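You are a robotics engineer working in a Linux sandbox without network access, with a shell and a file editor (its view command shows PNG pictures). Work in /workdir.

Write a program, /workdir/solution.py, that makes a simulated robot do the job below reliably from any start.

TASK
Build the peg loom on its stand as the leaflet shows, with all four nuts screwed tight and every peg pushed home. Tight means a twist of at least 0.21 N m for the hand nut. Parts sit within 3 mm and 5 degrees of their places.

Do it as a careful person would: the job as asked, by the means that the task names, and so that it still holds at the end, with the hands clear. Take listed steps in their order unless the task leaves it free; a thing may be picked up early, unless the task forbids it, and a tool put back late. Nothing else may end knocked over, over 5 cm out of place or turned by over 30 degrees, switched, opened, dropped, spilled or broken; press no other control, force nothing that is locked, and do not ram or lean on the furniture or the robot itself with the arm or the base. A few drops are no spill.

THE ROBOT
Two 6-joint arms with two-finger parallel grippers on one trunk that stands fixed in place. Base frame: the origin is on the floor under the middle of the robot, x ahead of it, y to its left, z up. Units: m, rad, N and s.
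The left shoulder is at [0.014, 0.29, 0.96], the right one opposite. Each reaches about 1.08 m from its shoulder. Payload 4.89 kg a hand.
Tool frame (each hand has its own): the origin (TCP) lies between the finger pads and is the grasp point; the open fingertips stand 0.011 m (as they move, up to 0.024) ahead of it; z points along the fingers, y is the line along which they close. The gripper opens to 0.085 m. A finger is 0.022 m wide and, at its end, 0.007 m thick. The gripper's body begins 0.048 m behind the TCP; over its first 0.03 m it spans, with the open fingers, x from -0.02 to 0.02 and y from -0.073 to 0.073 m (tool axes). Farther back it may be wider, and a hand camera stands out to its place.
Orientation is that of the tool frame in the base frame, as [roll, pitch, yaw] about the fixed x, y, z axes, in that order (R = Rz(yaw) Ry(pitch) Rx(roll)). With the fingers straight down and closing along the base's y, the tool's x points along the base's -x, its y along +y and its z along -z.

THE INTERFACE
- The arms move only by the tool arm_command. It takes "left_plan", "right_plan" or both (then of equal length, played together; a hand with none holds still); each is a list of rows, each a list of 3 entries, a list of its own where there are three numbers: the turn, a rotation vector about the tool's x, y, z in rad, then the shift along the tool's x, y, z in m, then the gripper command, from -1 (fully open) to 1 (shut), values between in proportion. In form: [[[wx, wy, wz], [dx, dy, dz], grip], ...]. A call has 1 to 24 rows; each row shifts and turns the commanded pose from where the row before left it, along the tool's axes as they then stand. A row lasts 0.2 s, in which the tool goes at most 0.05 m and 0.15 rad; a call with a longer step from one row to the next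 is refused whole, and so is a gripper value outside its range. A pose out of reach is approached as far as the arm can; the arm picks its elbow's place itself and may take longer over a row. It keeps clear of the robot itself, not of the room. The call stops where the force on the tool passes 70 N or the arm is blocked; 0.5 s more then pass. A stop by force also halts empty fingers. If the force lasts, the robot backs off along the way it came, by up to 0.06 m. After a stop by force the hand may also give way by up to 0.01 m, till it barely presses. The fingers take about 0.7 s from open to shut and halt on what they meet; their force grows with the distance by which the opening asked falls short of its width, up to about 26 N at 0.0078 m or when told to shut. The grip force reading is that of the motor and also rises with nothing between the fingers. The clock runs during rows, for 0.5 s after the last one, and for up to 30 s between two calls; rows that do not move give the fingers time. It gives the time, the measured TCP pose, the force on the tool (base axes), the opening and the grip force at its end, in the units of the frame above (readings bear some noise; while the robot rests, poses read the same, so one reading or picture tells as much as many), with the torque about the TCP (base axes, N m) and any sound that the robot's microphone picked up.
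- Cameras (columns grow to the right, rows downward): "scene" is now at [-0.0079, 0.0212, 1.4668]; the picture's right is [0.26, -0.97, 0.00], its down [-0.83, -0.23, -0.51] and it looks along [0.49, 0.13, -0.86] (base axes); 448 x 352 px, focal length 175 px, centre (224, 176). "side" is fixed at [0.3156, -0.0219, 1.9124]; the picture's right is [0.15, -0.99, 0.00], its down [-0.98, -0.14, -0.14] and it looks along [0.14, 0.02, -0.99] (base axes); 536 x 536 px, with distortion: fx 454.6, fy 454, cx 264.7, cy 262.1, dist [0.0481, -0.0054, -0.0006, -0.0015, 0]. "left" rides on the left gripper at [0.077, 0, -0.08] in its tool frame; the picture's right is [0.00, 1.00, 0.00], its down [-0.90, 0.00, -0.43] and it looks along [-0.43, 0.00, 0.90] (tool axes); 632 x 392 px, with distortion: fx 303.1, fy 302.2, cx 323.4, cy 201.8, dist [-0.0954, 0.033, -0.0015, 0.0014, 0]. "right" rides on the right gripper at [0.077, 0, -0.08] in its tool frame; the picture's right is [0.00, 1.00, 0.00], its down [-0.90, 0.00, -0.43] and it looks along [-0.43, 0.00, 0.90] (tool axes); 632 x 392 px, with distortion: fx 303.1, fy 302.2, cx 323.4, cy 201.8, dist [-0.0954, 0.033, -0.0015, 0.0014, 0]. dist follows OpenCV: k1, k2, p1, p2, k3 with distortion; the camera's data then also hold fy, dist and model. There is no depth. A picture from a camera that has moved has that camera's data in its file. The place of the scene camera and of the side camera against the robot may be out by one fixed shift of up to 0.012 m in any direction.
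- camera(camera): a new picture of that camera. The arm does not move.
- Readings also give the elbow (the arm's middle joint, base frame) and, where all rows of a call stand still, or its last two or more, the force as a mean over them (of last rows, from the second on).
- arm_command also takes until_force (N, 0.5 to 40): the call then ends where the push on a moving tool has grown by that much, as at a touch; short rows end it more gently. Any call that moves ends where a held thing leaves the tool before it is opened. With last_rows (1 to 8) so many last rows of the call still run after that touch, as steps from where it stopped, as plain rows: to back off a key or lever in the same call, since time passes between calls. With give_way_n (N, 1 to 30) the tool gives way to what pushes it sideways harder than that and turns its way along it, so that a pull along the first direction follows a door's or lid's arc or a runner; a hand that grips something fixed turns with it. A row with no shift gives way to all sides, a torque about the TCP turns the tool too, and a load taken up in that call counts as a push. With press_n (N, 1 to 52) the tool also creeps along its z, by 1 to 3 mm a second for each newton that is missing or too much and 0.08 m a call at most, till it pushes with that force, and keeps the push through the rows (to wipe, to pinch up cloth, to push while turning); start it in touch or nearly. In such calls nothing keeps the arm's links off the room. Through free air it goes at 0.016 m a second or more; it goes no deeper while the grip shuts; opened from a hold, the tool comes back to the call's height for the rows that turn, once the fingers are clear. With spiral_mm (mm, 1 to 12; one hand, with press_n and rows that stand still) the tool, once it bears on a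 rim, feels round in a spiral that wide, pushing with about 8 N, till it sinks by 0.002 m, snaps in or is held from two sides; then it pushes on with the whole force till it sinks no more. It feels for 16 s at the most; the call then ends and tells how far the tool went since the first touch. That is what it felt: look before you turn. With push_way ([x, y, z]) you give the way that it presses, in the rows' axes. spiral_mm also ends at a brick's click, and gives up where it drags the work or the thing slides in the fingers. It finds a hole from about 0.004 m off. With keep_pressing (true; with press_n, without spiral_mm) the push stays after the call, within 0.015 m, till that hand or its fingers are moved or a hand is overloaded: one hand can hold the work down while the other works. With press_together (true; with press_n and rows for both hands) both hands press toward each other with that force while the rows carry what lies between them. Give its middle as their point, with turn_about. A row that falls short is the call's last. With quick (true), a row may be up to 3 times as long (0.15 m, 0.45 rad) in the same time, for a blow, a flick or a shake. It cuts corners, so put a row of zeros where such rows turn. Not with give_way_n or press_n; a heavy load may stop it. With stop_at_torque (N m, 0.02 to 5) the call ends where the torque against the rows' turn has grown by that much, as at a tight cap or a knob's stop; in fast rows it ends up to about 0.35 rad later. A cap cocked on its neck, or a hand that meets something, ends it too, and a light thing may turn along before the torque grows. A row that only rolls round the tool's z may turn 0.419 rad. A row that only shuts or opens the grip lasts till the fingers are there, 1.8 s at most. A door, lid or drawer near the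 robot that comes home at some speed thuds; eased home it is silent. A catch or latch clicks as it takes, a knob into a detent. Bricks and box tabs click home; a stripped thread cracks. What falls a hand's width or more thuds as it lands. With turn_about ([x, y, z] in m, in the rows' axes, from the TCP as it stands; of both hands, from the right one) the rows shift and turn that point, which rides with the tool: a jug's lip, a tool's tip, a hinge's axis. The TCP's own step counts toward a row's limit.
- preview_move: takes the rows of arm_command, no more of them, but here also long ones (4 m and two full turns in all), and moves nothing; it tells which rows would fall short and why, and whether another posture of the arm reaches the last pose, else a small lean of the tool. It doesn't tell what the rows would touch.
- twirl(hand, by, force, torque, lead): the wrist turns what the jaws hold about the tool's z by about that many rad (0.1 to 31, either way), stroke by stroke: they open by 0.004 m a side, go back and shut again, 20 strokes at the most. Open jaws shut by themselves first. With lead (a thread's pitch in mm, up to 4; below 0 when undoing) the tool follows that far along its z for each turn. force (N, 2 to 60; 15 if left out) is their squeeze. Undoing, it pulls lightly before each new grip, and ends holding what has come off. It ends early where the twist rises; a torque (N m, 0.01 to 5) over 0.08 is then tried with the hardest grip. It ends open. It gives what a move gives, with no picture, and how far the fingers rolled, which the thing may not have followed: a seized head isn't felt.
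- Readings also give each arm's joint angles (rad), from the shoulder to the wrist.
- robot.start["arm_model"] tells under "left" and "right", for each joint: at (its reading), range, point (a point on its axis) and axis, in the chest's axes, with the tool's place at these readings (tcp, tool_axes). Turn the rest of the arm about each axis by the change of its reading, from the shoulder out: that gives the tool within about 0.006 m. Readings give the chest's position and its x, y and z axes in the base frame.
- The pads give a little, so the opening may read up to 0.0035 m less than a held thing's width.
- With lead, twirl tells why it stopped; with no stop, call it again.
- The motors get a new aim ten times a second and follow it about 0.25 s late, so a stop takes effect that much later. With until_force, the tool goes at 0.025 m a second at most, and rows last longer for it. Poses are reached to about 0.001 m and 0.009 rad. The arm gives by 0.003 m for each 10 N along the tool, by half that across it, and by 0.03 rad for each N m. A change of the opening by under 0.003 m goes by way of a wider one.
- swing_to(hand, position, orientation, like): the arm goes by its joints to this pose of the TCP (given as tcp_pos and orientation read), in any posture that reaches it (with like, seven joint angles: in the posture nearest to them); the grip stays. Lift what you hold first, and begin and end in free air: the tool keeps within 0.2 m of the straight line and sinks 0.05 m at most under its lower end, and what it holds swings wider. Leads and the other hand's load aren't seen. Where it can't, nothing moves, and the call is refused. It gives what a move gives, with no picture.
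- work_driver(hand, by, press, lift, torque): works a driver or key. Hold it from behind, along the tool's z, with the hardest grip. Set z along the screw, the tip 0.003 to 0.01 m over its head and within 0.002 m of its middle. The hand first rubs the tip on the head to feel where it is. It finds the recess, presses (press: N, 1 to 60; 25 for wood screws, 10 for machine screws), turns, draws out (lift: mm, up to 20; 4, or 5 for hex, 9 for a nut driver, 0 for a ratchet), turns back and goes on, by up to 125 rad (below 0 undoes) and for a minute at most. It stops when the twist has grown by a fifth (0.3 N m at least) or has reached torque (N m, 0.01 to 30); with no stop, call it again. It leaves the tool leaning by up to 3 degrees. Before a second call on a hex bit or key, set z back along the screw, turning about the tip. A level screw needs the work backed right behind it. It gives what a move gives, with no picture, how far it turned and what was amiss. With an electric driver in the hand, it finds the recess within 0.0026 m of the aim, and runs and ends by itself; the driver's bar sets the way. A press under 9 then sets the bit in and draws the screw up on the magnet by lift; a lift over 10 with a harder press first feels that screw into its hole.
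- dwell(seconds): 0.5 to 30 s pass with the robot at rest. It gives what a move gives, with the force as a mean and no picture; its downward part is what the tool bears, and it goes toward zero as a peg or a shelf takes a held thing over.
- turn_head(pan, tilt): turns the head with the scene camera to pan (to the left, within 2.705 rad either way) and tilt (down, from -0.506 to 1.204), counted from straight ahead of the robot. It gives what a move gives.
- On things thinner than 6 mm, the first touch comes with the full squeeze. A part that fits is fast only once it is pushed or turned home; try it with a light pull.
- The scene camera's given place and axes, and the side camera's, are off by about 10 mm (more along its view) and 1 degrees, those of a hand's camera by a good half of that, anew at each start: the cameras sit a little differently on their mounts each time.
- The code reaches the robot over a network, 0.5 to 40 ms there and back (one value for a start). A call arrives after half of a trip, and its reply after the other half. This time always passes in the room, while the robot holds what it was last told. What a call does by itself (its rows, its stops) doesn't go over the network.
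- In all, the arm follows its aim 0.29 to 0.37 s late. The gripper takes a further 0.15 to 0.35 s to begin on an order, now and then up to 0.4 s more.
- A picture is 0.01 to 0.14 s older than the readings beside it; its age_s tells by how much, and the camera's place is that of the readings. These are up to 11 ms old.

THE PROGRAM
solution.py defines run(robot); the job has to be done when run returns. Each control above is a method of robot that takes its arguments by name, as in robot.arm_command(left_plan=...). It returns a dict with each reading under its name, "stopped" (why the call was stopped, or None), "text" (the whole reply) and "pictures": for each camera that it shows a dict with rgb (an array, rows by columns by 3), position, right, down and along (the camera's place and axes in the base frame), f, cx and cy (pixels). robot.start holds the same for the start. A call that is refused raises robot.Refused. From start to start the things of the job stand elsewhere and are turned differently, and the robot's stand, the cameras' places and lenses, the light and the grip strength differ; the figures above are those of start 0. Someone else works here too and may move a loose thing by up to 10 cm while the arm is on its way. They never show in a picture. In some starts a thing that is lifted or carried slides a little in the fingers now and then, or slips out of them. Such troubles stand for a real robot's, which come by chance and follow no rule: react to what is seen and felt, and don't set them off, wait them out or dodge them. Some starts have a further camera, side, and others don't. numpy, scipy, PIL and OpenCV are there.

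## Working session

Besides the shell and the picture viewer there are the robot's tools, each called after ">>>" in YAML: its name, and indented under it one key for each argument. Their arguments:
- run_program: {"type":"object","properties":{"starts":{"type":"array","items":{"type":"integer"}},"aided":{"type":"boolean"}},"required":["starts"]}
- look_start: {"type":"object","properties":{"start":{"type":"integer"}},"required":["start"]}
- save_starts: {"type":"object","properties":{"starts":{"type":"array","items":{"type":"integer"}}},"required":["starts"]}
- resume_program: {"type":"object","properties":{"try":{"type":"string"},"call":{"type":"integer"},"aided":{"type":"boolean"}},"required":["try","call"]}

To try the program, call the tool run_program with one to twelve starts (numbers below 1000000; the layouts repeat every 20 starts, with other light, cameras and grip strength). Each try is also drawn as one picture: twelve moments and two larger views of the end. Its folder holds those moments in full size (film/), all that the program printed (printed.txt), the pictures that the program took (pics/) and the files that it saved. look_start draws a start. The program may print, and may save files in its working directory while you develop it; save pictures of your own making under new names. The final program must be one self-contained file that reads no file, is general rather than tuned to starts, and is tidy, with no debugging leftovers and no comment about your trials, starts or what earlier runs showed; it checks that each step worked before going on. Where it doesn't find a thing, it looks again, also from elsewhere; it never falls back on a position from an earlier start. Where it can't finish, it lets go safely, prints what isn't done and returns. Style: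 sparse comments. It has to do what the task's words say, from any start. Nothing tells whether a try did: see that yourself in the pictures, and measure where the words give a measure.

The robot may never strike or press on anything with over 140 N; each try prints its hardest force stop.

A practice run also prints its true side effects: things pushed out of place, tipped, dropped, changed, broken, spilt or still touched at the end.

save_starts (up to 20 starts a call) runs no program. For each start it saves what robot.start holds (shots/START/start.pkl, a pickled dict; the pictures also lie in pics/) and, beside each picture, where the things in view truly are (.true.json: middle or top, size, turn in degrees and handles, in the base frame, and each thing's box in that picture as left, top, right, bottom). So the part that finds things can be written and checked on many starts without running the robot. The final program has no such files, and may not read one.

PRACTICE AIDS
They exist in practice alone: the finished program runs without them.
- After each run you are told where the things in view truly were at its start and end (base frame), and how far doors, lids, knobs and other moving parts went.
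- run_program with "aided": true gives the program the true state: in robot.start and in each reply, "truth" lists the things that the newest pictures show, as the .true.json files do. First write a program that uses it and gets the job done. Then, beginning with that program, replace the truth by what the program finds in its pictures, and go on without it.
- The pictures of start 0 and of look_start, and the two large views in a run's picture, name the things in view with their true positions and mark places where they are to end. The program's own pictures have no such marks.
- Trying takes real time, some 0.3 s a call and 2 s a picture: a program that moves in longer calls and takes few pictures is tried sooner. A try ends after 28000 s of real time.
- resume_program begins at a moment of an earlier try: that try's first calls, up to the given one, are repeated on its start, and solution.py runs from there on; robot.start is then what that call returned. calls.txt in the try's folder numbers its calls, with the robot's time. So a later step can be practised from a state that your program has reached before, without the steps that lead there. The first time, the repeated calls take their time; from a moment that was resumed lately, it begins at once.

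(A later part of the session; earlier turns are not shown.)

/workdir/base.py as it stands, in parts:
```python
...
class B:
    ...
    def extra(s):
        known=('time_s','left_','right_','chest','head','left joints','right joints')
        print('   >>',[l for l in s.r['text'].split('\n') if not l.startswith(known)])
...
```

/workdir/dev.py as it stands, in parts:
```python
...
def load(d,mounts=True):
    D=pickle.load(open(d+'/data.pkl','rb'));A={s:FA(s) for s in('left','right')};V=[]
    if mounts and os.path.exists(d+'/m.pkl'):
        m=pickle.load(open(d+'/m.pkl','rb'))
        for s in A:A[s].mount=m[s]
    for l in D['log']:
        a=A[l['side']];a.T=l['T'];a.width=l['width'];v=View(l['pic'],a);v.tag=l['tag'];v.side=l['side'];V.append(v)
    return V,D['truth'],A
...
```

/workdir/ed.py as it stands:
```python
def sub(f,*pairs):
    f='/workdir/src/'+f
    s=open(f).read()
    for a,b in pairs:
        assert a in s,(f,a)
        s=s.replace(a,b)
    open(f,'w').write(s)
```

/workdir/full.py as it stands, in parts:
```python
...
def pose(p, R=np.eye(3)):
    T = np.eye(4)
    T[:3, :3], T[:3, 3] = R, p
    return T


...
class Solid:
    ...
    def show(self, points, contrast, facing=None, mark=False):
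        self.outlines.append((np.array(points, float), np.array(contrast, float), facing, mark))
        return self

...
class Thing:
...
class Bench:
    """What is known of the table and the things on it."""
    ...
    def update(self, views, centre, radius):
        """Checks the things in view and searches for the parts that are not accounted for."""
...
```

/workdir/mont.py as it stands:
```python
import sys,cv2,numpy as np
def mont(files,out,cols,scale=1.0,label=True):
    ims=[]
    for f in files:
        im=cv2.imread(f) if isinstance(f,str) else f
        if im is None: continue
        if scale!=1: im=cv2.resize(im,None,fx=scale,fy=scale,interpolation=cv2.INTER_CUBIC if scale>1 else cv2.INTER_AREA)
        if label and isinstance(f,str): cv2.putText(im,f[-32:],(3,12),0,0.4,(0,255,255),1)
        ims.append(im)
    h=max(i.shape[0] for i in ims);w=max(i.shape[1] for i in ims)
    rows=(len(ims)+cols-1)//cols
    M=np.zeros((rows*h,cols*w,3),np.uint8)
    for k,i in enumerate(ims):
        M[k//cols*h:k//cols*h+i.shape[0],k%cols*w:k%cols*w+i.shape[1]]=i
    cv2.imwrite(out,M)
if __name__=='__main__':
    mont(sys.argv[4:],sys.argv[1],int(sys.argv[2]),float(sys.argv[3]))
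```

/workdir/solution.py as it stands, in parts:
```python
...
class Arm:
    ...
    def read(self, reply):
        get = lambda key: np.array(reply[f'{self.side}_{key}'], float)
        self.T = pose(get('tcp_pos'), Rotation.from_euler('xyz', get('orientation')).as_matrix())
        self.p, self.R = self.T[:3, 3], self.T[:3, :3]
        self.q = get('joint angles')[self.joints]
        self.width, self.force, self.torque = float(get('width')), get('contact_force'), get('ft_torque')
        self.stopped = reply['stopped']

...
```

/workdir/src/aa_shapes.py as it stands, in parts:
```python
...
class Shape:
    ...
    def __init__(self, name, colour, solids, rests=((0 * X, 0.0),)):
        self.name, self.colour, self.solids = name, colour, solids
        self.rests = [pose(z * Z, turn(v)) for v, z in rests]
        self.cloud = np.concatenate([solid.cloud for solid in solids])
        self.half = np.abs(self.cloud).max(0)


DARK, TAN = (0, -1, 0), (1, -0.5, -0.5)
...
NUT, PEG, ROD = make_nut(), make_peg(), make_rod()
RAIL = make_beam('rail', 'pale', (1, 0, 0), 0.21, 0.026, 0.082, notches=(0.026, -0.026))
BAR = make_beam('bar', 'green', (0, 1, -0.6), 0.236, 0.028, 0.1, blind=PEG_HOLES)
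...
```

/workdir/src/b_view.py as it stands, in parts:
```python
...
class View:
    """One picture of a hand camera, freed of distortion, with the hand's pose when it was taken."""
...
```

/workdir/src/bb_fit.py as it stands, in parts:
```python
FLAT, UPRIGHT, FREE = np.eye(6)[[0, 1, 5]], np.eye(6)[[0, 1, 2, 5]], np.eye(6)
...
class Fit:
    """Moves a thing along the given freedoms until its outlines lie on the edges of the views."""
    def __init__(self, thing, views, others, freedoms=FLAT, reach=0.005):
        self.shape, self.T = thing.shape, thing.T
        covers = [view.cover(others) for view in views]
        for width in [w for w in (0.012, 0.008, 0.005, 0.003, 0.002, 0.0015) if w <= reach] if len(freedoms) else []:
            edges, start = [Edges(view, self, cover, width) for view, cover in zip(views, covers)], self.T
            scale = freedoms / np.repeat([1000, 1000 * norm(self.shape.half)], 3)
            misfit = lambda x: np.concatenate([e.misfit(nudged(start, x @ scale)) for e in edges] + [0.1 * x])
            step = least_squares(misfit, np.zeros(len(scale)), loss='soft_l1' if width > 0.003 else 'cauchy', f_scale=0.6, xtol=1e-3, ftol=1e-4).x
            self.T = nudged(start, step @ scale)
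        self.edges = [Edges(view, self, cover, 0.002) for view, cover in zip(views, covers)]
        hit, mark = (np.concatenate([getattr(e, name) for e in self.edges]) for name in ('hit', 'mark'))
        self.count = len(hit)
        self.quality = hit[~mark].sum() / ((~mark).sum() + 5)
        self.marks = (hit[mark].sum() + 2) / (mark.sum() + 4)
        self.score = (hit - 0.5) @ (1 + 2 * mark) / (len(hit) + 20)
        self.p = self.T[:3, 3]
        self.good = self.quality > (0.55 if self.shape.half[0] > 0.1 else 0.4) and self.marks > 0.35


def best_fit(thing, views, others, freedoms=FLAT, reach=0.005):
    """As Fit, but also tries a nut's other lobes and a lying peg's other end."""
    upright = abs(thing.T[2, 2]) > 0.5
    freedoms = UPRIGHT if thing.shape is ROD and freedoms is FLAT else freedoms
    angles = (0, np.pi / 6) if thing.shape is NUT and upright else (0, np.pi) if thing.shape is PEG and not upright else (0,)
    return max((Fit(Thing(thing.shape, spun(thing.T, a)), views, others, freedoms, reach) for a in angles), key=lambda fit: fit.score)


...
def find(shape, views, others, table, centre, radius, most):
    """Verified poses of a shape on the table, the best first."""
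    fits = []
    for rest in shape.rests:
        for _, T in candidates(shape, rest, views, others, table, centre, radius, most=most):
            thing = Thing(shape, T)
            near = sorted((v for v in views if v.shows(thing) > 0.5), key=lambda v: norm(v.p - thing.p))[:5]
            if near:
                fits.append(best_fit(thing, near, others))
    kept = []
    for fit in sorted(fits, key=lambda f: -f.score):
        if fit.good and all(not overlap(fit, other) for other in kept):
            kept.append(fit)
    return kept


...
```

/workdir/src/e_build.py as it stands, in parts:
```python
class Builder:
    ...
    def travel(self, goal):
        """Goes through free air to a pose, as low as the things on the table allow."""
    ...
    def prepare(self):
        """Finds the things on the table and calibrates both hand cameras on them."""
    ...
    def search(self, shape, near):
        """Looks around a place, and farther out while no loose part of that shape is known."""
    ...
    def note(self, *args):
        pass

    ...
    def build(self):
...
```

```bash
cd /workdir && cat src/e_build.py; cat dev.py ed.py t1.py
```

```text
class Builder:
    def __init__(self, robot):
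        self.arms = [Arm(robot, side) for side in ('left', 'right')]
        self.arm, self.bench = None, None

    # Moving

    def use(self, arm):
        if self.arm not in (None, arm):
            self.travel(self.arm.park)
        self.arm = arm

    def travel(self, goal):
        """Goes through free air to a pose, as low as the things on the table allow."""
        arm, q = self.arm, self.arm.solve(goal)
        if q is None:
            raise Trouble(f'the {arm.side} arm does not reach there')
        cloud = np.r_[self.bench.cloud(arm.load), self.bench.clutter] if self.bench else np.zeros((0, 3))
        hand = hand_boxes(max(arm.width, 0.0425 * (1 - arm.order)))

        def room(T):
            gap = gaps(T, hand, cloud)
            return np.minimum(gap, gaps(T @ arm.hold, np.array([span(arm.load.shape.half)]), cloud)) if arm.load else gap

        need = np.minimum(np.minimum(room(arm.T), room(goal)), 0.02) - 0.003
        floor = min(lowest(arm.T, hand), lowest(goal, hand), self.bench.table + 0.03) - 0.003 if self.bench else 0
        for z in [0, *np.arange(max(arm.p[2], goal[2, 3]), HIGH + 0.08, 0.02)]:
            up, over = (shifted(T, max(z - T[2, 3], 0) * Z) for T in (arm.T, goal))
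            path = arm.line(arm.T, up) + arm.line(up, over, arm.twist_to(q)) + arm.line(over, goal)
            if all(lowest(T, hand) > floor and (room(T) >= need).all() for T in path) and all(arm.solve(T) is not None for T in path[::3]):
                break
        else:
            raise Trouble(f'no free way for the {arm.side} arm')
        arm.play(arm.rows(path) + arm.still(3))
        if norm(arm.p - goal[:3, 3]) > 0.02:
            raise Trouble(f'the {arm.side} arm fell short')

    def ranked(self, arm, options, opening, part, hover):
        """Yields the hand poses that are free and within reach, the best first. Options are (penalty, pose)."""
        cloud, hand, rated = self.bench.cloud(part), hand_boxes(opening), []
        for penalty, T in options:
            if T[2, 2] < -0.5 and lowest(T, hand) > self.bench.table + 0.001:
                near = cloud[norm(cloud - T[:3, 3], axis=1) < 0.33]
                room = min(gaps(U, hand, near).min(initial=1) for U in (T, backed(T, 0.02), backed(T, 0.05)))
                if room > 0.001:
                    wrist = arm.guess(T)[5]
                    rated.append((penalty + 600 * max(0.008 - room, 0) + 0.3 * abs(wrist - arm.q[5]) + 3 * (abs(wrist) > 2.8), T))
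        for _, T in sorted(rated, key=lambda item: item[0]):
            if arm.reaches(backed(T, hover), T):
                yield T

    # Looking

    def overview(self, reach=0.0):
        views = []
        for arm, y in ((self.arms[1], -0.15), (self.arms[0], 0.1), (self.arms[0], 0.42)):
            self.use(arm)
            arm.set_opening(0.085)
            for x, pitch in ((0.48, 0.4), (0.62, -0.1)):
                self.travel(pose([x - reach, y * (1 + 4 * reach), HIGH], tool(0, pitch)))
                views.append(arm.look())
        return views

    def survey(self, target, count, distance=0.3):
        """Pictures of a place from several sides."""
        arm, views = self.arm, []
        arm.set_opening(0.085)
        ahead, hand = heading(self.bench.stand.p - arm.points[0]) / 2, hand_boxes(0.085)
        cloud = np.r_[self.bench.cloud(), self.bench.clutter]
        for yaw, pitch, aside, scale in VANTAGES:
            R = tool(ahead + yaw, pitch)
            T = pose(target + R @ (aside * Y - CAMERA - distance * scale * GAZE), R)
            if gaps(T, hand, cloud).min() > 0.03 and arm.reaches(T):
                self.travel(T)
                views.append(arm.look())
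            if len(views) == count:
                break
        return views

    def prepare(self):
        """Finds the things on the table and calibrates both hand cameras on them."""
        for arm in self.arms:
            arm.step(shifted(arm.T, (HIGH - arm.p[2]) * Z), 0.04)
        for arm in self.arms:
            self.use(arm)
        for reach in (0, 0.08, -0.05):
            try:
                self.bench = None
                views = self.overview(reach)
                self.bench = bench = Bench(views)
                for arm in self.arms:
                    self.use(arm)
                    side = [t.p for t in bench.others(bench.stand) if t.shape is not LEAFLET and (t.p - bench.stand.p) @ (-bench.stand.p[1], bench.stand.p[0], 0) * arm.points[0, 1] > 0]
                    aim = bench.stand.p + np.clip(np.mean(side or [bench.stand.p], axis=0) - bench.stand.p, -0.18, 0.18)
                    views += self.survey(aim * (0.92, 1, 1), 7)
                    if bench.calibrate(arm, [view for view in views if view.arm is arm]) > 0.6:
                        raise Trouble(f'the pictures of the {arm.side} camera do not agree')
                break
            except Trouble as trouble:
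                print('looking again:', trouble)
        else:
            raise Trouble('the workplace could not be made out')
        bench.find_leaflets(views)
        bench.update(views, bench.stand.p, 0.5)
        bench.chart(views)
        lines = sorted((0.082, -0.082), key=lambda x: -norm(apply(bench.stand.T, x * X)[:2]))
        if lines[0] < 0:
            bench.place_stand(spun(bench.stand.T, np.pi))

    def search(self, shape, near):
        """Looks around a place, and farther out while no loose part of that shape is known."""
        bench = self.bench
        sweep = [bench.stand.p + turn(a * Z) @ (0.22 * X) for a in (1.6, -1.6, 3.1, -0.7, 0.7)]
        for i, place in enumerate([near, bench.stand.p] + sweep):
            place = np.array([*place[:2], bench.table])
            self.use(min(self.arms, key=lambda arm: abs(arm.distance(place) - 0.5) + 0.15 * (arm is not self.arm)))
            views = self.survey(place, 3, 0.34)
            if views:
                bench.update(views, place, 0.28)
            if bench.missing(shape) <= 0 or (i > 0 and any(part.shape is shape for part in bench.loose)):
                return

    # Handling

    def grasps(self, part):
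        """Hand poses that pinch the part across a level line, with penalties, and the width that they meet."""
        shape, long = part.shape, part.shape in (RAIL, BAR, ROD)
        axis = part.T[:3, 0 if long else 2]
        standing = abs(axis[2]) > 0.7
        yaws = np.arange(24) * np.pi / 12 if standing else heading(axis) + np.array([0, np.pi])
        width = 2 * (shape.half[np.abs(part.T[2, 1:3]).argmin() + 1] if long else shape.half[0])
        offsets = (0, 0.02, -0.02, 0.04, -0.04) if long else (0.009,) if shape is PEG and not standing else (0,)
        pitches = (0, 0.25, -0.25, 0.5, -0.5) if part.upright else (0, 0.96, 0.8, -0.6, -0.8)
        tips = max(part.p[2] - (0.0005 if shape is PEG and standing else 0.008 if shape is ROD else 0.0045), self.bench.table + 0.002)
        pads, options = hand_boxes(width)[:2], []
        for yaw, pitch, offset in itertools.product(yaws, pitches[:1 if standing and part.upright else 5], offsets):
            T = pose(part.p + offset * axis, tool(yaw, pitch)) @ pose((0.011 * np.sin(pitch), 0, 0.003 - pads[0, 1, 2]))
            options.append((8 * abs(pitch) + 100 * abs(offset) * long, shifted(T, (tips - lowest(T, pads)) * Z)))
        return options, width

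    @staticmethod
    def places(shape, targets, hold):
        """Hand poses that bring a held part to one of the targets, in any of its equivalent turns."""
        turns = np.arange(24) * np.pi / 12 if shape in (NUT, PEG) and abs(targets[0][1][2, 2]) > 0.9 else (0, np.pi)
        return [(penalty, spun(T, angle) @ inverse(hold)) for penalty, T in targets for angle in turns]

    def plan(self, part, targets):
        """An arm and a grasp with which the part can be taken and brought to one of the targets."""
        options, width = self.grasps(part)
        cost = lambda arm: sum(abs(arm.distance(p) - 0.52) for p in (part.p, targets[0][1][:3, 3])) + 0.15 * (arm is not self.arm)
        for slack, arm in itertools.product((0.014, 0.008), sorted(self.arms, key=cost)):
            for grasp in itertools.islice(self.ranked(arm, options, width + slack, part, 0.08), 12):
                places = self.places(part.shape, targets, inverse(grasp) @ part.T)
                if next(self.ranked(arm, places, width + 0.01, part, 0.06), None) is not None:
                    return arm, inverse(part.T) @ grasp, width, slack
        return None

    def inspect(self, part, grasp, freedoms=FLAT):
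        """Fits a part from above the hand pose that grasps it."""
        arm = self.arm
        for hover in [grasp @ pose((0.03, 0, -0.15))] * (part.shape.half[0] > 0.1) + [backed(grasp, 0.08)]:
            if arm.solve(hover) is not None:
                break
        self.travel(hover)
        view = arm.look()
        return best_fit(part, [view], self.bench.others(part), freedoms, 0.008), view

    def pick(self, part, arm, grasp, width, slack):
        self.use(arm)
        arm.set_opening(width + slack)
        planned = part.T @ grasp
        fit, _ = self.inspect(part, planned)
        if not fit.good:
            raise Trouble(f'the {part.shape.name} is not where it was')
        round_ = part.shape in (NUT, PEG) and abs(part.T[2, 2]) > 0.7
        if not round_ and fit.T[:3, 2] @ part.T[:3, 2] < 0:
            part.T = fit.T
            raise Trouble(f'the {part.shape.name} lies the other way round')
        grasp = shifted(planned, fit.p - part.p) if round_ else fit.T @ grasp
        part.T, way = fit.T, grasp[:3, 2]
        above = part.cloud[:, 2].max() + 0.006 - lowest(grasp, hand_boxes(width)[:2])
        self.travel(backed(grasp, above / -way[2]))
        arm.settle(backed(grasp, above / -way[2]), 0.001)
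        if arm.advance(grasp, way, 5) > 0.0015:
            raise Trouble(f'the fingers met something beside the {part.shape.name}')
        arm.settle(grasp, 0.0006, 3)
        arm.grip(0)
        if not -0.0055 < arm.width - width < 0.003:
            arm.grip(width + slack)
            raise Trouble(f'the {part.shape.name} was not caught squarely')
        # The pads centre the part and square it up, so only its pitch and its place along them are as seen.
        seen, meant = inverse(arm.T) @ part.T, inverse(grasp) @ part.T
        pitch = rotvec(seen[:3, :3] @ meant[:3, :3].T)[1]
        arm.load, arm.hold = part, pose(seen[:3, 3] * (1, 0, 1), turn(pitch * Y) @ meant[:3, :3])
        self.width = arm.width
        arm.step(shifted(arm.T, 0.035 * Z))

    def holding(self):
        return self.arm.load is not None and abs(self.arm.width - self.width) < 0.005

    def release(self):
        arm, part = self.arm, self.arm.load
        arm.grip(self.width + 0.011)
        arm.load = None
        arm.step(backed(arm.T, 0.015))
        arm.step(backed(arm.T, 0.03))
        return part

    def set_down(self, targets):
        """Puts the held part on the table."""
        arm = self.arm
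        goal = next(self.ranked(arm, self.places(arm.load.shape, targets, arm.hold), self.width + 0.011, arm.load, 0.06), None)
        if goal is None:
            raise Trouble(f'no free place for the {arm.load.shape.name}')
        self.travel(shifted(goal, 0.035 * Z))
        arm.settle(shifted(goal, 0.01 * Z), 0.002)
        free = arm.force
        arm.advance(shifted(goal, -0.003 * Z), -Z, 3, (0, 0.006))
        arm.relax(free)
        part = self.release()
        part.T = shifted(part.T, (self.bench.table - part.cloud[:, 2].min()) * Z)

    def relay(self, part, turns):
        """Moves a part to a free place on the table, in one of these orientations; False if that can't be done."""
        spots = self.bench.spots(part, turns)
        targets = spots[:4] + spots[4:400:20]
        way = targets and self.plan(part, targets)
        if way:
            self.pick(part, *way)
            self.set_down(targets)
        return bool(way)

    def set_upright(self, part):
        if not self.relay(part, [np.eye(3)]) and not self.relay(part, [turn(a * Z) @ part.T[:3, :3] for a in np.arange(4) * np.pi / 4]):
            raise Trouble(f'the {part.shape.name} can not be set upright')

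    # Assembling

    def aim(self, seat):
        """Measures the loom and the held part from above; gives the hand pose that seats the part."""
        arm, bench, part = self.arm, self.bench, self.arm.load
        options = self.places(part.shape, [(0, bench.stand.T @ seat)], arm.hold)
        if part.shape is NUT:
            options = [(arm.guess(T)[5], T) for _, T in options]
        goal = next(self.ranked(arm, options, self.width + 0.011, part, 0.06), None)
        if goal is None:
            raise Trouble(f'the place of the {part.shape.name} is out of reach')
        seat = inverse(bench.stand.T) @ goal @ arm.hold
        hover = shifted(goal, (ENTRY[part.shape] + 0.045) * Z)
        if part.shape.half[0] > 0.1:
            middle = shifted(goal, bench.stand.p + 0.115 * Z - (bench.stand.T @ seat)[:3, 3])
            hover = middle if arm.solve(middle) is not None else hover
        self.travel(hover)
        view = arm.look()
        if not self.holding():
            raise Trouble(f'the {part.shape.name} has slipped out')
        self.check_hold(view)
        if not bench.measure_loom([view]):
            raise Trouble('the stand is not where it was')
        target = bench.stand.T @ seat
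        if part.shape in (NUT, PEG):
            bar = min((t for t in bench.built if t.shape is BAR), key=lambda t: norm(t.p - target[:3, 3]))
            guide = bar if part.shape is PEG else Thing(STUD, pose([*target[:2, 3], bench.table]))
            fit = Fit(guide, [view], bench.others(bar), FLAT, 0.002)
            closer = fit.T @ inverse(guide.T) @ target
            self.note('guide', fit, closer[:3, 3] - target[:3, 3])
            if fit.quality > 0.5 and norm(closer[:3, 3] - target[:3, 3]) < 0.0015:
                target = shifted(target, closer[:3, 3] - target[:3, 3])
        return target @ inverse(arm.hold)

    def check_hold(self, view):
        arm = self.arm
        freedoms = np.array([[*arm.R[:, 0], 0, 0, 0], [*arm.R[:, 2], 0, 0, 0], [0, 0, 0, *arm.R[:, 1]]])
        fixed = best_fit(arm.load, [view], [], freedoms[:0])
        fit = best_fit(arm.load, [view], [], freedoms, 0.005)
        self.note('hold %.2f' % fixed.quality, fit, np.r_[arm.R.T @ (fit.p - arm.load.p), rotvec(fit.T[:3, :3] @ arm.load.T[:3, :3].T) @ arm.R[:, 1]])

    def note(self, *args):
        pass

    def insert(self, goal):
        """Lowers the held part onto its studs or into its notches or hole."""
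        arm, shape = self.arm, self.arm.load.shape
        entry = ENTRY[shape]
        self.travel(shifted(goal, (entry + 0.012) * Z))
        arm.settle(shifted(goal, (entry + 0.002) * Z), 0.00035)
        free = arm.force
        left = arm.advance(shifted(goal, -0.002 * Z), -Z, 5 if shape is NUT else 14 if shape is PEG else 9, (entry - 0.002, entry + 0.005)) - 0.002
        self.note('insert', None, np.r_[(arm.p - goal[:3, 3])[:2], left, (arm.force - free) / 1000])
        if left > (entry - 0.0008 if shape is NUT else 0.0015):
            arm.step(shifted(arm.T, 0.02 * Z))
            return False
        if shape is NUT:
            self.screw(goal, free)
        arm.relax(free)
        return True

    def twist(self, angle, **options):
        arm, count = self.arm, int(abs(angle) / 0.4) + 1
        lead = PITCH * angle / (2 * np.pi) * (angle > 0)
        return arm.play([[[0, 0, angle / count], [0, 0, lead / count], arm.order]] * count + arm.still(2), **options)

    def screw(self, goal, free):
        """Runs the nut down stroke by stroke and tightens it."""
        arm, width = self.arm, self.width
        cloud, hand = self.bench.cloud(arm.load), hand_boxes(width + 0.011)
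        clear = lambda wrist: gaps(spun(goal, arm.q[5] - wrist), hand, cloud).min() > 0.003
        low = high = arm.q[5]
        while low > -2.6 and clear(low - 0.2):
            low -= 0.2
        while high < 2.6 and clear(high + 0.2):
            high += 0.2
        turned, tight = 0, 0
        while tight < 3:
            if turned > 60 or high - low < 0.7:
                raise Trouble('the nut does not run down')
            if arm.q[5] > high - 0.05:
                arm.relax(free)
                arm.grip(width + 0.011)
                self.twist(low - arm.q[5])
                arm.settle(pose([*goal[:2, 3], arm.p[2]], turn(swing(arm.R[:, 2], -Z)) @ arm.R), 0.0005, 2)
                arm.grip(0)
            start = arm.q[5]
            if arm.p[2] - goal[2, 3] > 0.002 or not tight and arm.torque[2] < 0.08:
                self.twist(high - start, stop_at_torque=0.12)
            else:
                self.twist(np.clip(1.2 * (TORQUE - arm.torque[2]), 0.02, 0.15))
            turned += arm.q[5] - start
            self.note('stroke %s' % (arm.stopped or '')[:30], None, np.r_[arm.p - goal[:3, 3], np.r_[turned, arm.torque[2], arm.force - free] / 1000])
            tight = tight + 1 if arm.torque[2] > TORQUE - 0.04 else 0
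        if arm.p[2] - goal[2, 3] > 0.002:
            raise Trouble('the nut has jammed')
        self.twist(-0.02)

    def install(self, shape, seat):
        bench = self.bench
        target = [(0, bench.stand.T @ seat)]
        parts = sorted((t for t in bench.loose if t.shape is shape), key=lambda t: (not t.upright, norm(t.p - target[0][1][:3, 3])))
        if not parts:
            raise Trouble(f'no loose {shape.name} is in sight')
        for part in parts:
            way = part.upright and self.plan(part, target)
            if way:
                break
        else:
            self.place = parts[0].p
            if parts[0].upright:
                self.relay(parts[0], [turn(a * Z) for a in np.arange(4) * np.pi / 4])
            else:
                self.set_upright(parts[0])
            return False
        self.place = part.p
        self.pick(part, *way)
        for _ in range(2):
            goal = self.aim(seat)
            if self.insert(goal):
                break
        else:
            raise Trouble(f'the {shape.name} does not go in')
        self.release()
        part.T = goal @ self.arm.hold
        fit, view = self.inspect(part, pose(goal[:3, 3], self.arm.R))
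        self.note('seated', fit, fit.p - part.p)
        if not fit.good or norm(fit.p - part.p) > 0.0025:
            raise Trouble(f'the {shape.name} is not in its place')
        part.T = fit.T
        bench.loose.remove(part)
        part.seat = seat
        bench.built.append(part)
        bench.measure_loom([view])
        return True

    def recover(self, shape):
        arm = self.arm
        if self.holding():
            arm.step(shifted(arm.T, 0.04 * Z))
            self.set_down(self.bench.spots(arm.load, [turn(a * Z) @ (np.eye(3) if arm.load.upright else arm.load.T[:3, :3]) for a in np.arange(4) * np.pi / 4])[:200:8])
            self.place = arm.p
        else:
            if arm.load:
                self.place = arm.p
                self.bench.loose.remove(arm.load)
                arm.load = None
            arm.step(backed(arm.T, 0.05))
        self.search(shape, self.place)

    def build(self):
        self.prepare()
        for shape, seat in STEPS:
            self.place = self.bench.stand.p
            for _ in range(8):
                try:
                    if self.install(shape, seat):
                        break
                except Trouble as trouble:
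                    print('trying again:', trouble)
                    self.recover(shape)
            else:
                raise Trouble(f'gave up on a {shape.name}')
        self.travel(self.arm.park)


def run(robot):
    try:
        Builder(robot).build()
    except Trouble as trouble:
        print('not finished:', trouble)
import sys,glob,pickle,importlib,os,time
src=''.join(open(f).read() for f in sorted(glob.glob('/workdir/src/*.py')))
open('/workdir/full.py','w').write(src)
from full import *
import full
from mont import mont
np.set_printoptions(precision=4,suppress=True,linewidth=170)
DIRS=sorted(glob.glob('/workdir/runs/01[89]_start*'))
class FA:
    def __init__(s,side): s.side=side;s.mount=np.zeros(6);s.load=None;s.tone=np.array([-0.12,-0.13])
def load(d,mounts=True):
    D=pickle.load(open(d+'/data.pkl','rb'));A={s:FA(s) for s in('left','right')};V=[]
    if mounts and os.path.exists(d+'/m.pkl'):
        m=pickle.load(open(d+'/m.pkl','rb'))
        for s in A:A[s].mount=m[s]
    for l in D['log']:
        a=A[l['side']];a.T=l['T'];a.width=l['width'];v=View(l['pic'],a);v.tag=l['tag'];v.side=l['side'];V.append(v)
    return V,D['truth'],A
def bgr(v): return v.rgb[:,:,::-1].astype(np.uint8).copy()
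SH={s.name:s for s in (STAND,BLOCK,BAR,RAIL,ROD,NUT,PEG,LEAFLET,RACK)}
def known(d): return [Thing(SH[n],T) for n,T in pickle.load(open(d+'/k.pkl','rb'))]
def draw(fits,v,k=2,gain=1,crop=None):
    im=cv2.resize(bgr(v),None,fx=k,fy=k,interpolation=cv2.INTER_CUBIC);U=[]
    for f in fits:
        for e in f.edges:
            if e.view is not v: continue
            uv=v.project(apply(f.T,e.points));U.append(uv)
            for p,q,h,w in zip(uv,e.found,e.hit,e.weight):
                P=tuple(int(c) for c in ((p+0.5)*k-0.5)*16);Q=tuple(int(c) for c in ((p+(q-p)*gain+0.5)*k-0.5)*16)
                if gain>1 and w>0.3: cv2.line(im,P,Q,(255,0,255),1,cv2.LINE_AA,4)
                cv2.circle(im,P,16,(255,0,0) if h else (0,0,255),-1,cv2.LINE_AA,4)
    if crop:
        c=(v.project(fits[0].p)*k).astype(int);im=cv2.getRectSubPix(im,(crop,crop),tuple(map(float,c)))
    return im
def plot(b,W,res=0.0025):
    m=Map(W,b.stand.p+[0,0.1,0],0.55,res,b.table+0.01)
    im=sum(v.sample(v.rgb,uv)*ok[...,None] for v,uv,ok in zip(W,m.uv,m.valid))/np.maximum(m.valid.sum(0),1)[...,None]
    im=im[:,:,::-1].astype(np.uint8).copy();px=lambda P:((np.asarray(P)[:,:2]-m.points[0,0,:2])/res).round().astype(np.int32)
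    for t in b.things:
        for s in t.shape.solids: cv2.polylines(im,[cv2.convexHull(px(apply(t.T,s.corners)))],True,(0,0,255) if t in b.loose and t.upright else (255,0,255) if t in b.loose else (255,0,0),1)
    for p in px(b.clutter): cv2.circle(im,tuple(map(int,p)),0,(0,255,255))
    if b.border is not None: cv2.polylines(im,[px(b.border[:,0])],True,(0,255,255),1)
    return im.transpose(1,0,2)[::-1,::-1].copy()
def sub(f,*pairs):
    f='/workdir/src/'+f
    s=open(f).read()
    for a,b in pairs:
        assert a in s,(f,a)
        s=s.replace(a,b)
    open(f,'w').write(s)
from dev import *
for d in DIRS[int(sys.argv[1]):int(sys.argv[2])]:
    V,T,A=load(d,False);W=[v for v in V if v.tag=='over'];t0=time.time()
    b=Bench(W);t1=time.time();z0=b.table
    e=[b.calibrate(A[s],[v for v in V if v.side==s and v.tag in('over','cal')]) for s in A];t2=time.time()
    W=[v for v in V if v.tag in('over','cal')]
    b.find_leaflets(W);b.update(W,b.stand.p,0.5);t3=time.time();b.chart(W);t4=time.time()
    print(d[-7:],'z %.3f %.4f'%(z0,b.table),np.round(e,2),'t %.0f %.0f %.0f %.0f'%(t1-t0,t2-t1,t3-t2,t4-t3),{s.name:b.missing(s) for s in KIT if b.missing(s)},[t.shape.name for t in b.loose if not t.upright],[t.shape.name[0] for t in b.fixtures],[round(t.p[2]-b.table,4).item() for t in b.loose if t.shape is ROD])
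    cv2.imwrite('v/m%s.png'%d[-2:],plot(b,W))
```

```bash
cd /workdir && cat > devtail.py <<'EOF'


# ---- development only ----
import pickle, time, os, traceback, copy
np.set_printoptions(precision=2, suppress=True, linewidth=170)
LOG = open('log.txt', 'a')
T0 = time.time()
SH = {s.name: s for s in (STAND, BLOCK, BAR, RAIL, ROD, NUT, PEG, LEAFLET, RACK)}


class Proxy:
    def __init__(self, robot):
        self.robot, self.start, self.n, self.t, self.truth, self.pics = robot, robot.start, 0, 0, None, 0

    def __getattr__(self, name):
        def call(**k):
            self.n += 1
            r = getattr(self.robot, name)(**k)
            self.t = r.get('time_s', self.t)
            if r.get('truth'):
                self.truth = r['truth']
            if name == 'camera':
                self.pics += 1
            if r.get('stopped'):
                log('   stop:', r['stopped'][:150], {x: k[x] for x in k if 'plan' not in x})
            snd = [l for l in r.get('text', '').split('\n') if re.search('sound|thud|click|crack', l)]
            if snd:
                log('   sound:', snd)
            return r
        return call


def log(*a):
    print('%4d %4.0f %4.0f' % (PROXY.n, PROXY.t, time.time() - T0), *a, file=LOG, flush=True)


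def _note(self, label, fit, values):
    log('  ', label, '' if fit is None else 'q%.2f m%.2f n%d' % (fit.quality, fit.marks, fit.count), 1000 * np.asarray(values))


Builder.note = _note
_print = print


def print(*a, **k):
    if 'file' not in k:
        log('PRINT', *a)
    _print(*a, **k)


def dump(b):
    th = lambda t: (t.shape.name, t.T, t.seat)
    B = b.bench
    return dict(start={k: v for k, v in b.arms[0].start0.items()}, arm=b.arms.index(b.arm), arms=[(a.mount, a.tone, a.order) for a in b.arms],
                table=B.table, clutter=B.clutter, border=B.border, stand=th(B.stand), fixtures=[th(t) for t in B.fixtures],
                loose=[th(t) for t in B.loose], built=[th(t) for t in B.built], extra={k: v for k, v in vars(b).items() if k not in ('arms', 'arm', 'bench', 'robot') and isinstance(v, (int, float, str, np.ndarray))})


def restore(robot, S):
    def th(x):
        t = Thing(SH[x[0]], x[1])
        t.seat = x[2]
        return t
    now = robot.start
    robot.start = S['start']
    b = Builder(robot)
    for a, (m, tone, order) in zip(b.arms, S['arms']):
        a.mount, a.tone, a.order, a.start0 = m, tone, order, S['start']
        if now is not None and 'left_tcp_pos' in now:
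            a.read(now)
    b.arm = b.arms[S['arm']]
    B = b.bench = Bench.__new__(Bench)
    B.table, B.clutter, B.border, B.stand = S['table'], S['clutter'], S['border'], th(S['stand'])
    B.fixtures, B.loose, B.built = ([th(x) for x in S[k]] for k in ('fixtures', 'loose', 'built'))
    vars(b).update(S['extra'])
    return b


def traced(cls, name, show=lambda *a: ''):
    f = getattr(cls, name)

    def g(self, *a, **k):
        log(name, show(self, *a))
        try:
            return f(self, *a, **k)
        except Trouble as t:
            log(' !', name, t)
            raise
    setattr(cls, name, g)


def _install(self, shape, seat):
    pickle.dump(dump(self), open('state_%04d.pkl' % PROXY.n, 'wb'))
    return '%s %s built %d loose %s' % (shape.name, seat[:2, 3] * 1000, len(self.bench.built), ''.join(t.shape.name[:2] + ('' if t.upright else '*') + ' ' for t in self.bench.loose))


traced(Builder, 'install', _install)
traced(Builder, 'pick', lambda s, part, arm, g, w, slack: '%s %s at %s slack %.3f' % (arm.side, part.shape.name, part.p * 1000, slack))
for _n in ('search', 'recover', 'relay', 'set_down', 'overview', 'survey'):
    traced(Builder, _n)
traced(Bench, 'update')
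_look = Arm.look


def look(self):
    reply = self.robot.camera(camera=self.side)
    self.read(reply)
    pickle.dump(dict(side=self.side, T=self.T, width=self.width, mount=self.mount, tone=self.tone, pic={**reply['pictures'][self.side], 'rgb': cv2.imencode('.png', reply['pictures'][self.side]['rgb'])[1]}, truth=reply.get('truth'),
                     things=[(t.shape.name, t.T) for t in BUILDER.bench.things] if BUILDER.bench else None, load=self.load and (self.load.shape.name, self.load.T)), open('view_%04d.pkl' % PROXY.n, 'wb'))
    log('   look', self.side, PROXY.pics)
    return View(reply['pictures'][self.side], self)


Arm.look = look
_Builder = Builder


def run(robot):
    global PROXY, BUILDER, Builder
    PROXY = Proxy(robot)
    if RESUME:
        PROXY.n = int(RESUME[-8:-4])
        Builder = _Builder
        BUILDER = restore(PROXY, pickle.load(open(RESUME, 'rb')))
        BUILDER.prepare = lambda: None
    else:
        BUILDER = _Builder(PROXY)
        for a in BUILDER.arms:
            a.start0 = {k: v for k, v in robot.start.items() if k != 'pictures'}
    if EXTRA:
        return EXTRA(BUILDER)
    try:
        BUILDER.work()
    except BaseException:
        log(traceback.format_exc())
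        raise
    log('end')
EOF
cat > mk.py <<'EOF'
import sys,glob
# mk.py [final] | mk.py [resume.pkl] [extra.py]
src=''.join(open(f).read() for f in sorted(glob.glob('/workdir/src/*.py')))
a=sys.argv[1:]
if a==['final']:
    import re
    src=re.sub(r"\n    def note\(self, \*args\):\n        pass\n","",src)
    src=''.join(l for l in src.splitlines(True) if 'self.note(' not in l)
else:
    res=[x for x in a if x.endswith('.pkl')];ex=[x for x in a if x.endswith('.py')]
    src+=open('/workdir/devtail.py').read()+'\nRESUME = %r\nEXTRA = None\n'%('/workdir/'+res[0] if res else None)
    if ex: src+=open(ex[0]).read()
open('/workdir/solution.py','w').write(src)
compile(src,'solution.py','exec');print(len(src.splitlines()),'lines')
EOF
python - <<'EOF'
from ed import sub
sub('e_build.py',("""        self.prepare()
        for shape, seat in STEPS:
""","""        self.prepare()
        for shape, seat in STEPS[len(self.bench.built):]:
"""),("""        self.travel(self.arm.park)


def run(robot):
    try:
        Builder(robot).build()
    except Trouble as trouble:
        print('not finished:', trouble)
""","""        self.travel(self.arm.park)

    def work(self):
        try:
            self.build()
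        except Trouble as trouble:
            print('not finished:', trouble)


def run(robot):
    Builder(robot).work()
"""))
sub('bb_fit.py',("""    freedoms = UPRIGHT if thing.shape is ROD and freedoms is FLAT else freedoms
""",""),
("""            if near:
                fits.append""","""            if near and shape is ROD:
                thing.T = Fit(thing, near, others, UPRIGHT).T
                thing.T[2, 3] = table + (0.018 if thing.p[2] > table + 0.012 else 0.006)
            if near:
                fits.append"""))
EOF
python mk.py; cat runs/020*/calls.txt | head -5; ls runs/020*
```

```text
1408 lines
1 0.1 s preview_move
2 0.2 s preview_move
3 0.5 s preview_move
4 0.7 s preview_move
5 0.9 s preview_move
calls.txt
film
film.png
pics
printed.txt
solution.py
```

>>> run_program:
  starts: [0,3]
  aided: true

```text
start 0: the program crashed; ended at 12 s after 5 calls; force stops 0; side effects: none; picture: runs/021_start0/film.png
truly, at the start (base frame, m): loom stand middle [0.492, 0.11, 0.773], turned -90.0 degrees; notched rail middle [0.504, 0.284, 0.749], turned 168.0 degrees; peg bar middle [0.444, 0.354, 0.749], turned -2.0 degrees; lease rod middle [0.301, 0.163, 0.758], turned -89.0 degrees; warp peg middle [0.302, -0.248, 0.76], turned -75.0 degrees; warp peg middle [0.655, -0.158, 0.76], turned -60.0 degrees; warp peg middle [0.378, -0.239, 0.76], turned -24.0 degrees; warp peg middle [0.275, -0.198, 0.76], turned -45.0 degrees; warp peg middle [0.421, -0.181, 0.76], turned 166.0 degrees; notched rail middle [0.507, 0.426, 0.749], turned 2.0 degrees; peg bar middle [0.452, 0.495, 0.749], turned 10.0 degrees; lease rod middle [0.345, 0.164, 0.758], turned -89.0 degrees; warp peg middle [0.641, -0.195, 0.76], turned 171.0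 degrees; warp peg middle [0.606, -0.256, 0.76], turned -65.0 degrees; warp peg middle [0.436, -0.255, 0.76], turned -75.0 degrees; warp peg middle [0.373, -0.16, 0.76], turned 7.0 degrees
truly, at the end (base frame, m): loom stand middle [0.492, 0.11, 0.773], turned -90.0 degrees; notched rail middle [0.504, 0.284, 0.749], turned 168.0 degrees; peg bar middle [0.444, 0.354, 0.749], turned -2.0 degrees; lease rod middle [0.301, 0.163, 0.758], turned -89.0 degrees; warp peg middle [0.302, -0.248, 0.76], turned -75.0 degrees; warp peg middle [0.655, -0.158, 0.76], turned -60.0 degrees; warp peg middle [0.378, -0.239, 0.76], turned -24.0 degrees; warp peg middle [0.275, -0.198, 0.76], turned -45.0 degrees; warp peg middle [0.421, -0.181, 0.76], turned 166.0 degrees; notched rail middle [0.507, 0.426, 0.749], turned 2.0 degrees; peg bar middle [0.452, 0.495, 0.749], turned 10.0 degrees; lease rod middle [0.345, 0.164, 0.758], turned -89.0 degrees; warp peg middle [0.641, -0.195, 0.76], turned 171.0 degrees; warp peg middle [0.606, -0.256, 0.76], turned -65.0 degrees; warp peg middle [0.436, -0.255, 0.76], turned -75.0 degrees; warp peg middle [0.373, -0.16, 0.76], turned 7.0 degrees
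Traceback (most recent call last):
  File "solution.py", line 1401, in run
    BUILDER.work()
    ~~~~~~~~~~~~^^
  File "solution.py", line 1262, in work
    self.build()
    ~~~~~~~~~~^^
  File "solution.py", line 1246, in build
    self.prepare()
    ~~~~~~~~~~~~^^
  File "solution.py", line 947, in prepare
    views = self.overview(reach)
  File "solution.py", line 1353, in g
    return f(self, *a, **k)
  File "solution.py", line 919, in overview
    views.append(arm.look())
                 ~~~~~~~~^^
  File "solution.py", line 1375, in look
    self.read(reply)
    ~~~~~~~~~^^^^^^^
  File "solution.py", line 578, in read
    self.T = pose(get('tcp_pos'), Rotation.from_euler('xyz', get('orientation')).as_matrix())
                  ~~~^^^^^^^^^^^
  File "solution.py", line 577, in <lambda>
    get = lambda key: np.array(reply[f'{self.side}_{key}'], float)
                               ~~~~~^^^^^^^^^^^^^^^^^^^^^^
KeyError: 'right_tcp_pos'

start 3: the program crashed; ended at 10 s after 5 calls; force stops 0; side effects: none; picture: runs/021_start3/film.png
truly, at the start (base frame, m): loom stand middle [0.477, 0.118, 0.773], turned -81.0 degrees; notched rail middle [0.39, 0.282, 0.749], turned 0.0 degrees; peg bar middle [0.408, 0.344, 0.749], turned 1.0 degrees; lease rod middle [0.22, 0.127, 0.758], turned -96.0 degrees; warp peg middle [0.537, -0.149, 0.76], turned 32.0 degrees; warp peg middle [0.581, -0.264, 0.76], turned -72.0 degrees; warp peg middle [0.381, -0.095, 0.76], turned -25.0 degrees; warp peg middle [0.341, -0.261, 0.76], turned -102.0 degrees; warp peg middle [0.387, -0.146, 0.76], turned 122.0 degrees; notched rail middle [0.368, 0.395, 0.749], turned 3.0 degrees; peg bar middle [0.402, 0.493, 0.749], turned 22.0 degrees; lease rod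 middle [0.264, 0.123, 0.758], turned -96.0 degrees; warp peg middle [0.58, -0.075, 0.76], turned 61.0 degrees; warp peg middle [0.24, -0.047, 0.76], turned 155.0 degrees; warp peg middle [0.344, -0.23, 0.76], turned 91.0 degrees; warp peg middle [0.358, -0.191, 0.76], turned 70.0 degrees
truly, at the end (base frame, m): loom stand middle [0.477, 0.118, 0.773], turned -81.0 degrees; notched rail middle [0.39, 0.282, 0.749], turned 0.0 degrees; peg bar middle [0.408, 0.344, 0.749], turned 1.0 degrees; lease rod middle [0.22, 0.127, 0.758], turned -96.0 degrees; warp peg middle [0.537, -0.149, 0.76], turned 32.0 degrees; warp peg middle [0.581, -0.264, 0.76], turned -72.0 degrees; warp peg middle [0.381, -0.095, 0.76], turned -25.0 degrees; warp peg middle [0.341, -0.261, 0.76], turned -102.0 degrees; warp peg middle [0.387, -0.146, 0.76], turned 122.0 degrees; notched rail middle [0.368, 0.395, 0.749], turned 3.0 degrees; peg bar middle [0.402, 0.493, 0.749], turned 22.0 degrees; lease rod middle [0.264, 0.123, 0.758], turned -96.0 degrees; warp peg middle [0.58, -0.075, 0.76], turned 61.0 degrees; warp peg middle [0.24, -0.047, 0.76], turned 155.0 degrees; warp peg middle [0.344, -0.23, 0.76], turned 91.0 degrees; warp peg middle [0.358, -0.191, 0.76], turned 70.0 degrees
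Traceback (most recent call last):
  File "solution.py", line 1401, in run
    BUILDER.work()
    ~~~~~~~~~~~~^^
  File "solution.py", line 1262, in work
    self.build()
    ~~~~~~~~~~^^
  File "solution.py", line 1246, in build
    self.prepare()
    ~~~~~~~~~~~~^^
  File "solution.py", line 947, in prepare
    views = self.overview(reach)
  File "solution.py", line 1353, in g
    return f(self, *a, **k)
  File "solution.py", line 919, in overview
    views.append(arm.look())
                 ~~~~~~~~^^
  File "solution.py", line 1375, in look
    self.read(reply)
    ~~~~~~~~~^^^^^^^
  File "solution.py", line 578, in read
    self.T = pose(get('tcp_pos'), Rotation.from_euler('xyz', get('orientation')).as_matrix())
                  ~~~^^^^^^^^^^^
  File "solution.py", line 577, in <lambda>
    get = lambda key: np.array(reply[f'{self.side}_{key}'], float)
                               ~~~~~^^^^^^^^^^^^^^^^^^^^^^
KeyError: 'right_tcp_pos'
```

```bash
cd /workdir && python - <<'EOF'
from ed import sub
sub('c_arm.py',("""        reply = self.robot.camera(camera=self.side)
        self.read(reply)
        return View(reply['pictures'][self.side], self)
""","""        return View(self.robot.camera(camera=self.side)['pictures'][self.side], self)
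"""))
s=open('devtail.py').read().replace("    self.read(reply)\n    pickle","    pickle")
open('devtail.py','w').write(s)
EOF
python mk.py
```

```text
1405 lines
```

>>> run_program:
  starts: [0]
  aided: true

```text
start 0: the program crashed; ended at 142 s after 49 calls; force stops 0; side effects: none; picture: runs/022_start0/film.png
truly, at the start (base frame, m): loom stand middle [0.492, 0.11, 0.773], turned -90.0 degrees; notched rail middle [0.504, 0.284, 0.749], turned 168.0 degrees; peg bar middle [0.444, 0.354, 0.749], turned -2.0 degrees; lease rod middle [0.301, 0.163, 0.758], turned -89.0 degrees; warp peg middle [0.302, -0.248, 0.76], turned -75.0 degrees; warp peg middle [0.655, -0.158, 0.76], turned -60.0 degrees; warp peg middle [0.378, -0.239, 0.76], turned -24.0 degrees; warp peg middle [0.275, -0.198, 0.76], turned -45.0 degrees; warp peg middle [0.421, -0.181, 0.76], turned 166.0 degrees; notched rail middle [0.507, 0.426, 0.749], turned 2.0 degrees; peg bar middle [0.452, 0.495, 0.749], turned 10.0 degrees; lease rod middle [0.345, 0.164, 0.758], turned -89.0 degrees; warp peg middle [0.641, -0.195, 0.76], turned 171.0 degrees; warp peg middle [0.606, -0.256, 0.76], turned -65.0 degrees; warp peg middle [0.436, -0.255, 0.76], turned -75.0 degrees; warp peg middle [0.373, -0.16, 0.76], turned 7.0 degrees
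truly, at the end (base frame, m): loom stand middle [0.492, 0.11, 0.773], turned -90.0 degrees; notched rail middle [0.504, 0.284, 0.749], turned 168.0 degrees; peg bar middle [0.444, 0.354, 0.749], turned -2.0 degrees; lease rod middle [0.301, 0.163, 0.758], turned -89.0 degrees; warp peg middle [0.302, -0.248, 0.76], turned -75.0 degrees; warp peg middle [0.655, -0.158, 0.76], turned -60.0 degrees; warp peg middle [0.378, -0.239, 0.76], turned -24.0 degrees; warp peg middle [0.275, -0.198, 0.76], turned -45.0 degrees; warp peg middle [0.421, -0.181, 0.76], turned 166.0 degrees; notched rail middle [0.507, 0.426, 0.749], turned 2.0 degrees; peg bar middle [0.452, 0.495, 0.749], turned 10.0 degrees; lease rod middle [0.345, 0.164, 0.758], turned -89.0 degrees; warp peg middle [0.641, -0.195, 0.76], turned 171.0 degrees; warp peg middle [0.606, -0.256, 0.76], turned -65.0 degrees; warp peg middle [0.436, -0.255, 0.76], turned -75.0 degrees; warp peg middle [0.373, -0.16, 0.76], turned 7.0 degrees
Traceback (most recent call last):
  File "solution.py", line 1398, in run
    BUILDER.work()
    ~~~~~~~~~~~~^^
  File "solution.py", line 1260, in work
    self.build()
    ~~~~~~~~~~^^
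  File "solution.py", line 1249, in build
    if self.install(shape, seat):
       ~~~~~~~~~~~~^^^^^^^^^^^^^
  File "solution.py", line 1351, in g
    return f(self, *a, **k)
  File "solution.py", line 1209, in install
    self.pick(part, *way)
    ~~~~~~~~~^^^^^^^^^^^^
  File "solution.py", line 1351, in g
    return f(self, *a, **k)
  File "solution.py", line 1028, in pick
    fit, _ = self.inspect(part, planned)
             ~~~~~~~~~~~~^^^^^^^^^^^^^^^
  File "solution.py", line 1017, in inspect
    for hover in [grasp @ pose((0.03, 0, -0.15))] * (part.shape.half[0] > 0.1) + [backed(grasp, 0.08)]:
                 ~~~~~~~~~~~~~~~~~~~~~~~~~~~~~~~~~^~~~~~~~~~~~~~~~~~~~~~~~~~~~
TypeError: can't multiply sequence by non-int of type 'numpy.bool'
```

```bash
cd /workdir && cat runs/022_start0/log.txt; python - <<'EOF'
from ed import sub
sub('e_build.py',("""[grasp @ pose((0.03, 0, -0.15))] * (part.shape.half[0] > 0.1) +""","""[grasp @ pose((0.03, 0, -0.15))] * part.shape.long +"""),
("if part.shape.half[0] > 0.1:","if part.shape.long:"),
("shape, long = part.shape, part.shape in (RAIL, BAR, ROD)","shape, long = part.shape, part.shape.long"))
sub('aa_shapes.py',("        self.half = np.abs(self.cloud).max(0)\n","        self.half = np.abs(self.cloud).max(0)\n        self.long = bool(self.half[0] > 0.1)\n"))
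sub('bb_fit.py',("self.shape.half[0] > 0.1","self.shape.long"))
s=open('devtail.py').read().replace("""        log(traceback.format_exc())
        raise
""","""        log(traceback.format_exc())
        _print('CRASH', traceback.format_exc()[-300:])
""")
open('devtail.py','w').write(s)
EOF
ls runs/022_start0
```

```text
   3    8    4 overview 
   5   12    7    look right 1
   7   15    9    look right 2
  10   23   13    look left 3
  12   26   15    look left 4
  14   30   18    look left 5
  16   32   19    look left 6
  16   32   29 survey 
  18   44   33    look left 7
  21   48   36    look left 8
  24   54   40    look left 9
  26   57   42    look left 10
  29   60   45    look left 11
  31   63   48    look left 12
  33   67   51    look left 13
  34   80   64 survey 
  36   84   67    look right 14
  38   88   71    look right 15
  40   94   75    look right 16
  42   96   77    look right 17
  44  100   79    look right 18
  46  103   82    look right 19
  48  107   84    look right 20
  48  107   93 update 
  48  107  127 install rail [  0. 100.] built 0 loose ba ba ra ra ro ro nu nu nu nu pe pe pe pe pe pe pe pe pe pe 
  48  107  127 pick left rail at [503.62 284.57 749.09] slack 0.014
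  49  142  140 Traceback (most recent call last):
  File "solution.py", line 1398, in run
    BUILDER.work()
    ~~~~~~~~~~~~^^
  File "solution.py", line 1260, in work
    self.build()
    ~~~~~~~~~~^^
  File "solution.py", line 1249, in build
    if self.install(shape, seat):
       ~~~~~~~~~~~~^^^^^^^^^^^^^
  File "solution.py", line 1351, in g
    return f(self, *a, **k)
  File "solution.py", line 1209, in install
    self.pick(part, *way)
    ~~~~~~~~~^^^^^^^^^^^^
  File "solution.py", line 1351, in g
    return f(self, *a, **k)
  File "solution.py", line 1028, in pick
    fit, _ = self.inspect(part, planned)
             ~~~~~~~~~~~~^^^^^^^^^^^^^^^
  File "solution.py", line 1017, in inspect
    for hover in [grasp @ pose((0.03, 0, -0.15))] * (part.shape.half[0] > 0.1) + [backed(grasp, 0.08)]:
                 ~~~~~~~~~~~~~~~~~~~~~~~~~~~~~~~~~^~~~~~~~~~~~~~~~~~~~~~~~~~~~
TypeError: can't multiply sequence by non-int of type 'numpy.bool'

calls.txt
film
film.png
log.txt
pics
printed.txt
solution.py
state_0048.pkl
view_0005.pkl
view_0007.pkl
view_0010.pkl
view_0012.pkl
view_0014.pkl
view_0016.pkl
view_0018.pkl
view_0021.pkl
view_0024.pkl
view_0026.pkl
view_0029.pkl
view_0031.pkl
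view_0033.pkl
view_0036.pkl
view_0038.pkl
view_0040.pkl
view_0042.pkl
view_0044.pkl
view_0046.pkl
view_0048.pkl
```

```bash
cd /workdir && python mk.py runs/022_start0/state_0048.pkl; tail -3 runs/022_start0/calls.txt
```

```text
1406 lines
47 107.1 s arm_command
48 107.1 s camera
49 142.2 s arm_command
```

>>> resume_program:
  try: "022_start0"
  call: 48
  aided: true

```text
start 0: the program ran to its end; ended at 161 s after 28 calls; force stops 0; side effects: loom side0 is still touched; picture: runs/023_start0/film.png
truly, at the start (base frame, m): loom stand middle [0.492, 0.11, 0.773], turned -90.0 degrees; notched rail middle [0.504, 0.284, 0.749], turned 168.0 degrees; peg bar middle [0.444, 0.354, 0.749], turned -2.0 degrees; lease rod middle [0.301, 0.163, 0.758], turned -89.0 degrees; warp peg middle [0.302, -0.248, 0.76], turned -75.0 degrees; warp peg middle [0.655, -0.158, 0.76], turned -60.0 degrees; warp peg middle [0.378, -0.239, 0.76], turned -24.0 degrees; warp peg middle [0.275, -0.198, 0.76], turned -45.0 degrees; warp peg middle [0.421, -0.181, 0.76], turned 166.0 degrees; notched rail middle [0.507, 0.426, 0.749], turned 2.0 degrees; peg bar middle [0.452, 0.495, 0.749], turned 10.0 degrees; lease rod middle [0.345, 0.164, 0.758], turned -89.0 degrees; warp peg middle [0.641, -0.195, 0.76], turned 171.0 degrees; warp peg middle [0.606, -0.256, 0.76], turned -65.0 degrees; warp peg middle [0.436, -0.255, 0.76], turned -75.0 degrees; warp peg middle [0.373, -0.16, 0.76], turned 7.0 degrees
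truly, at the end (base frame, m): loom stand middle [0.492, 0.11, 0.773], turned -90.0 degrees; notched rail middle [0.492, 0.211, 0.808], turned -180.0 degrees; peg bar middle [0.444, 0.354, 0.749], turned -2.0 degrees; lease rod middle [0.301, 0.163, 0.758], turned -89.0 degrees; warp peg middle [0.302, -0.248, 0.76], turned -75.0 degrees; warp peg middle [0.655, -0.158, 0.76], turned -60.0 degrees; warp peg middle [0.378, -0.239, 0.76], turned -24.0 degrees; warp peg middle [0.275, -0.198, 0.76], turned -45.0 degrees; warp peg middle [0.421, -0.181, 0.76], turned 166.0 degrees; notched rail middle [0.507, 0.426, 0.749], turned 2.0 degrees; peg bar middle [0.452, 0.495, 0.749], turned 10.0 degrees; lease rod middle [0.345, 0.164, 0.758], turned -89.0 degrees; warp peg middle [0.641, -0.195, 0.76], turned 171.0 degrees; warp peg middle [0.606, -0.256, 0.76], turned -65.0 degrees; warp peg middle [0.436, -0.255, 0.76], turned -75.0 degrees; warp peg middle [0.373, -0.16, 0.76], turned 7.0 degrees
trying again: stopped in row 9 (left hand): the force on the tool changed by as much as was asked; the commanded pose now lies on the row's line, as far along as the tool got
not finished: no free way for the left arm
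```

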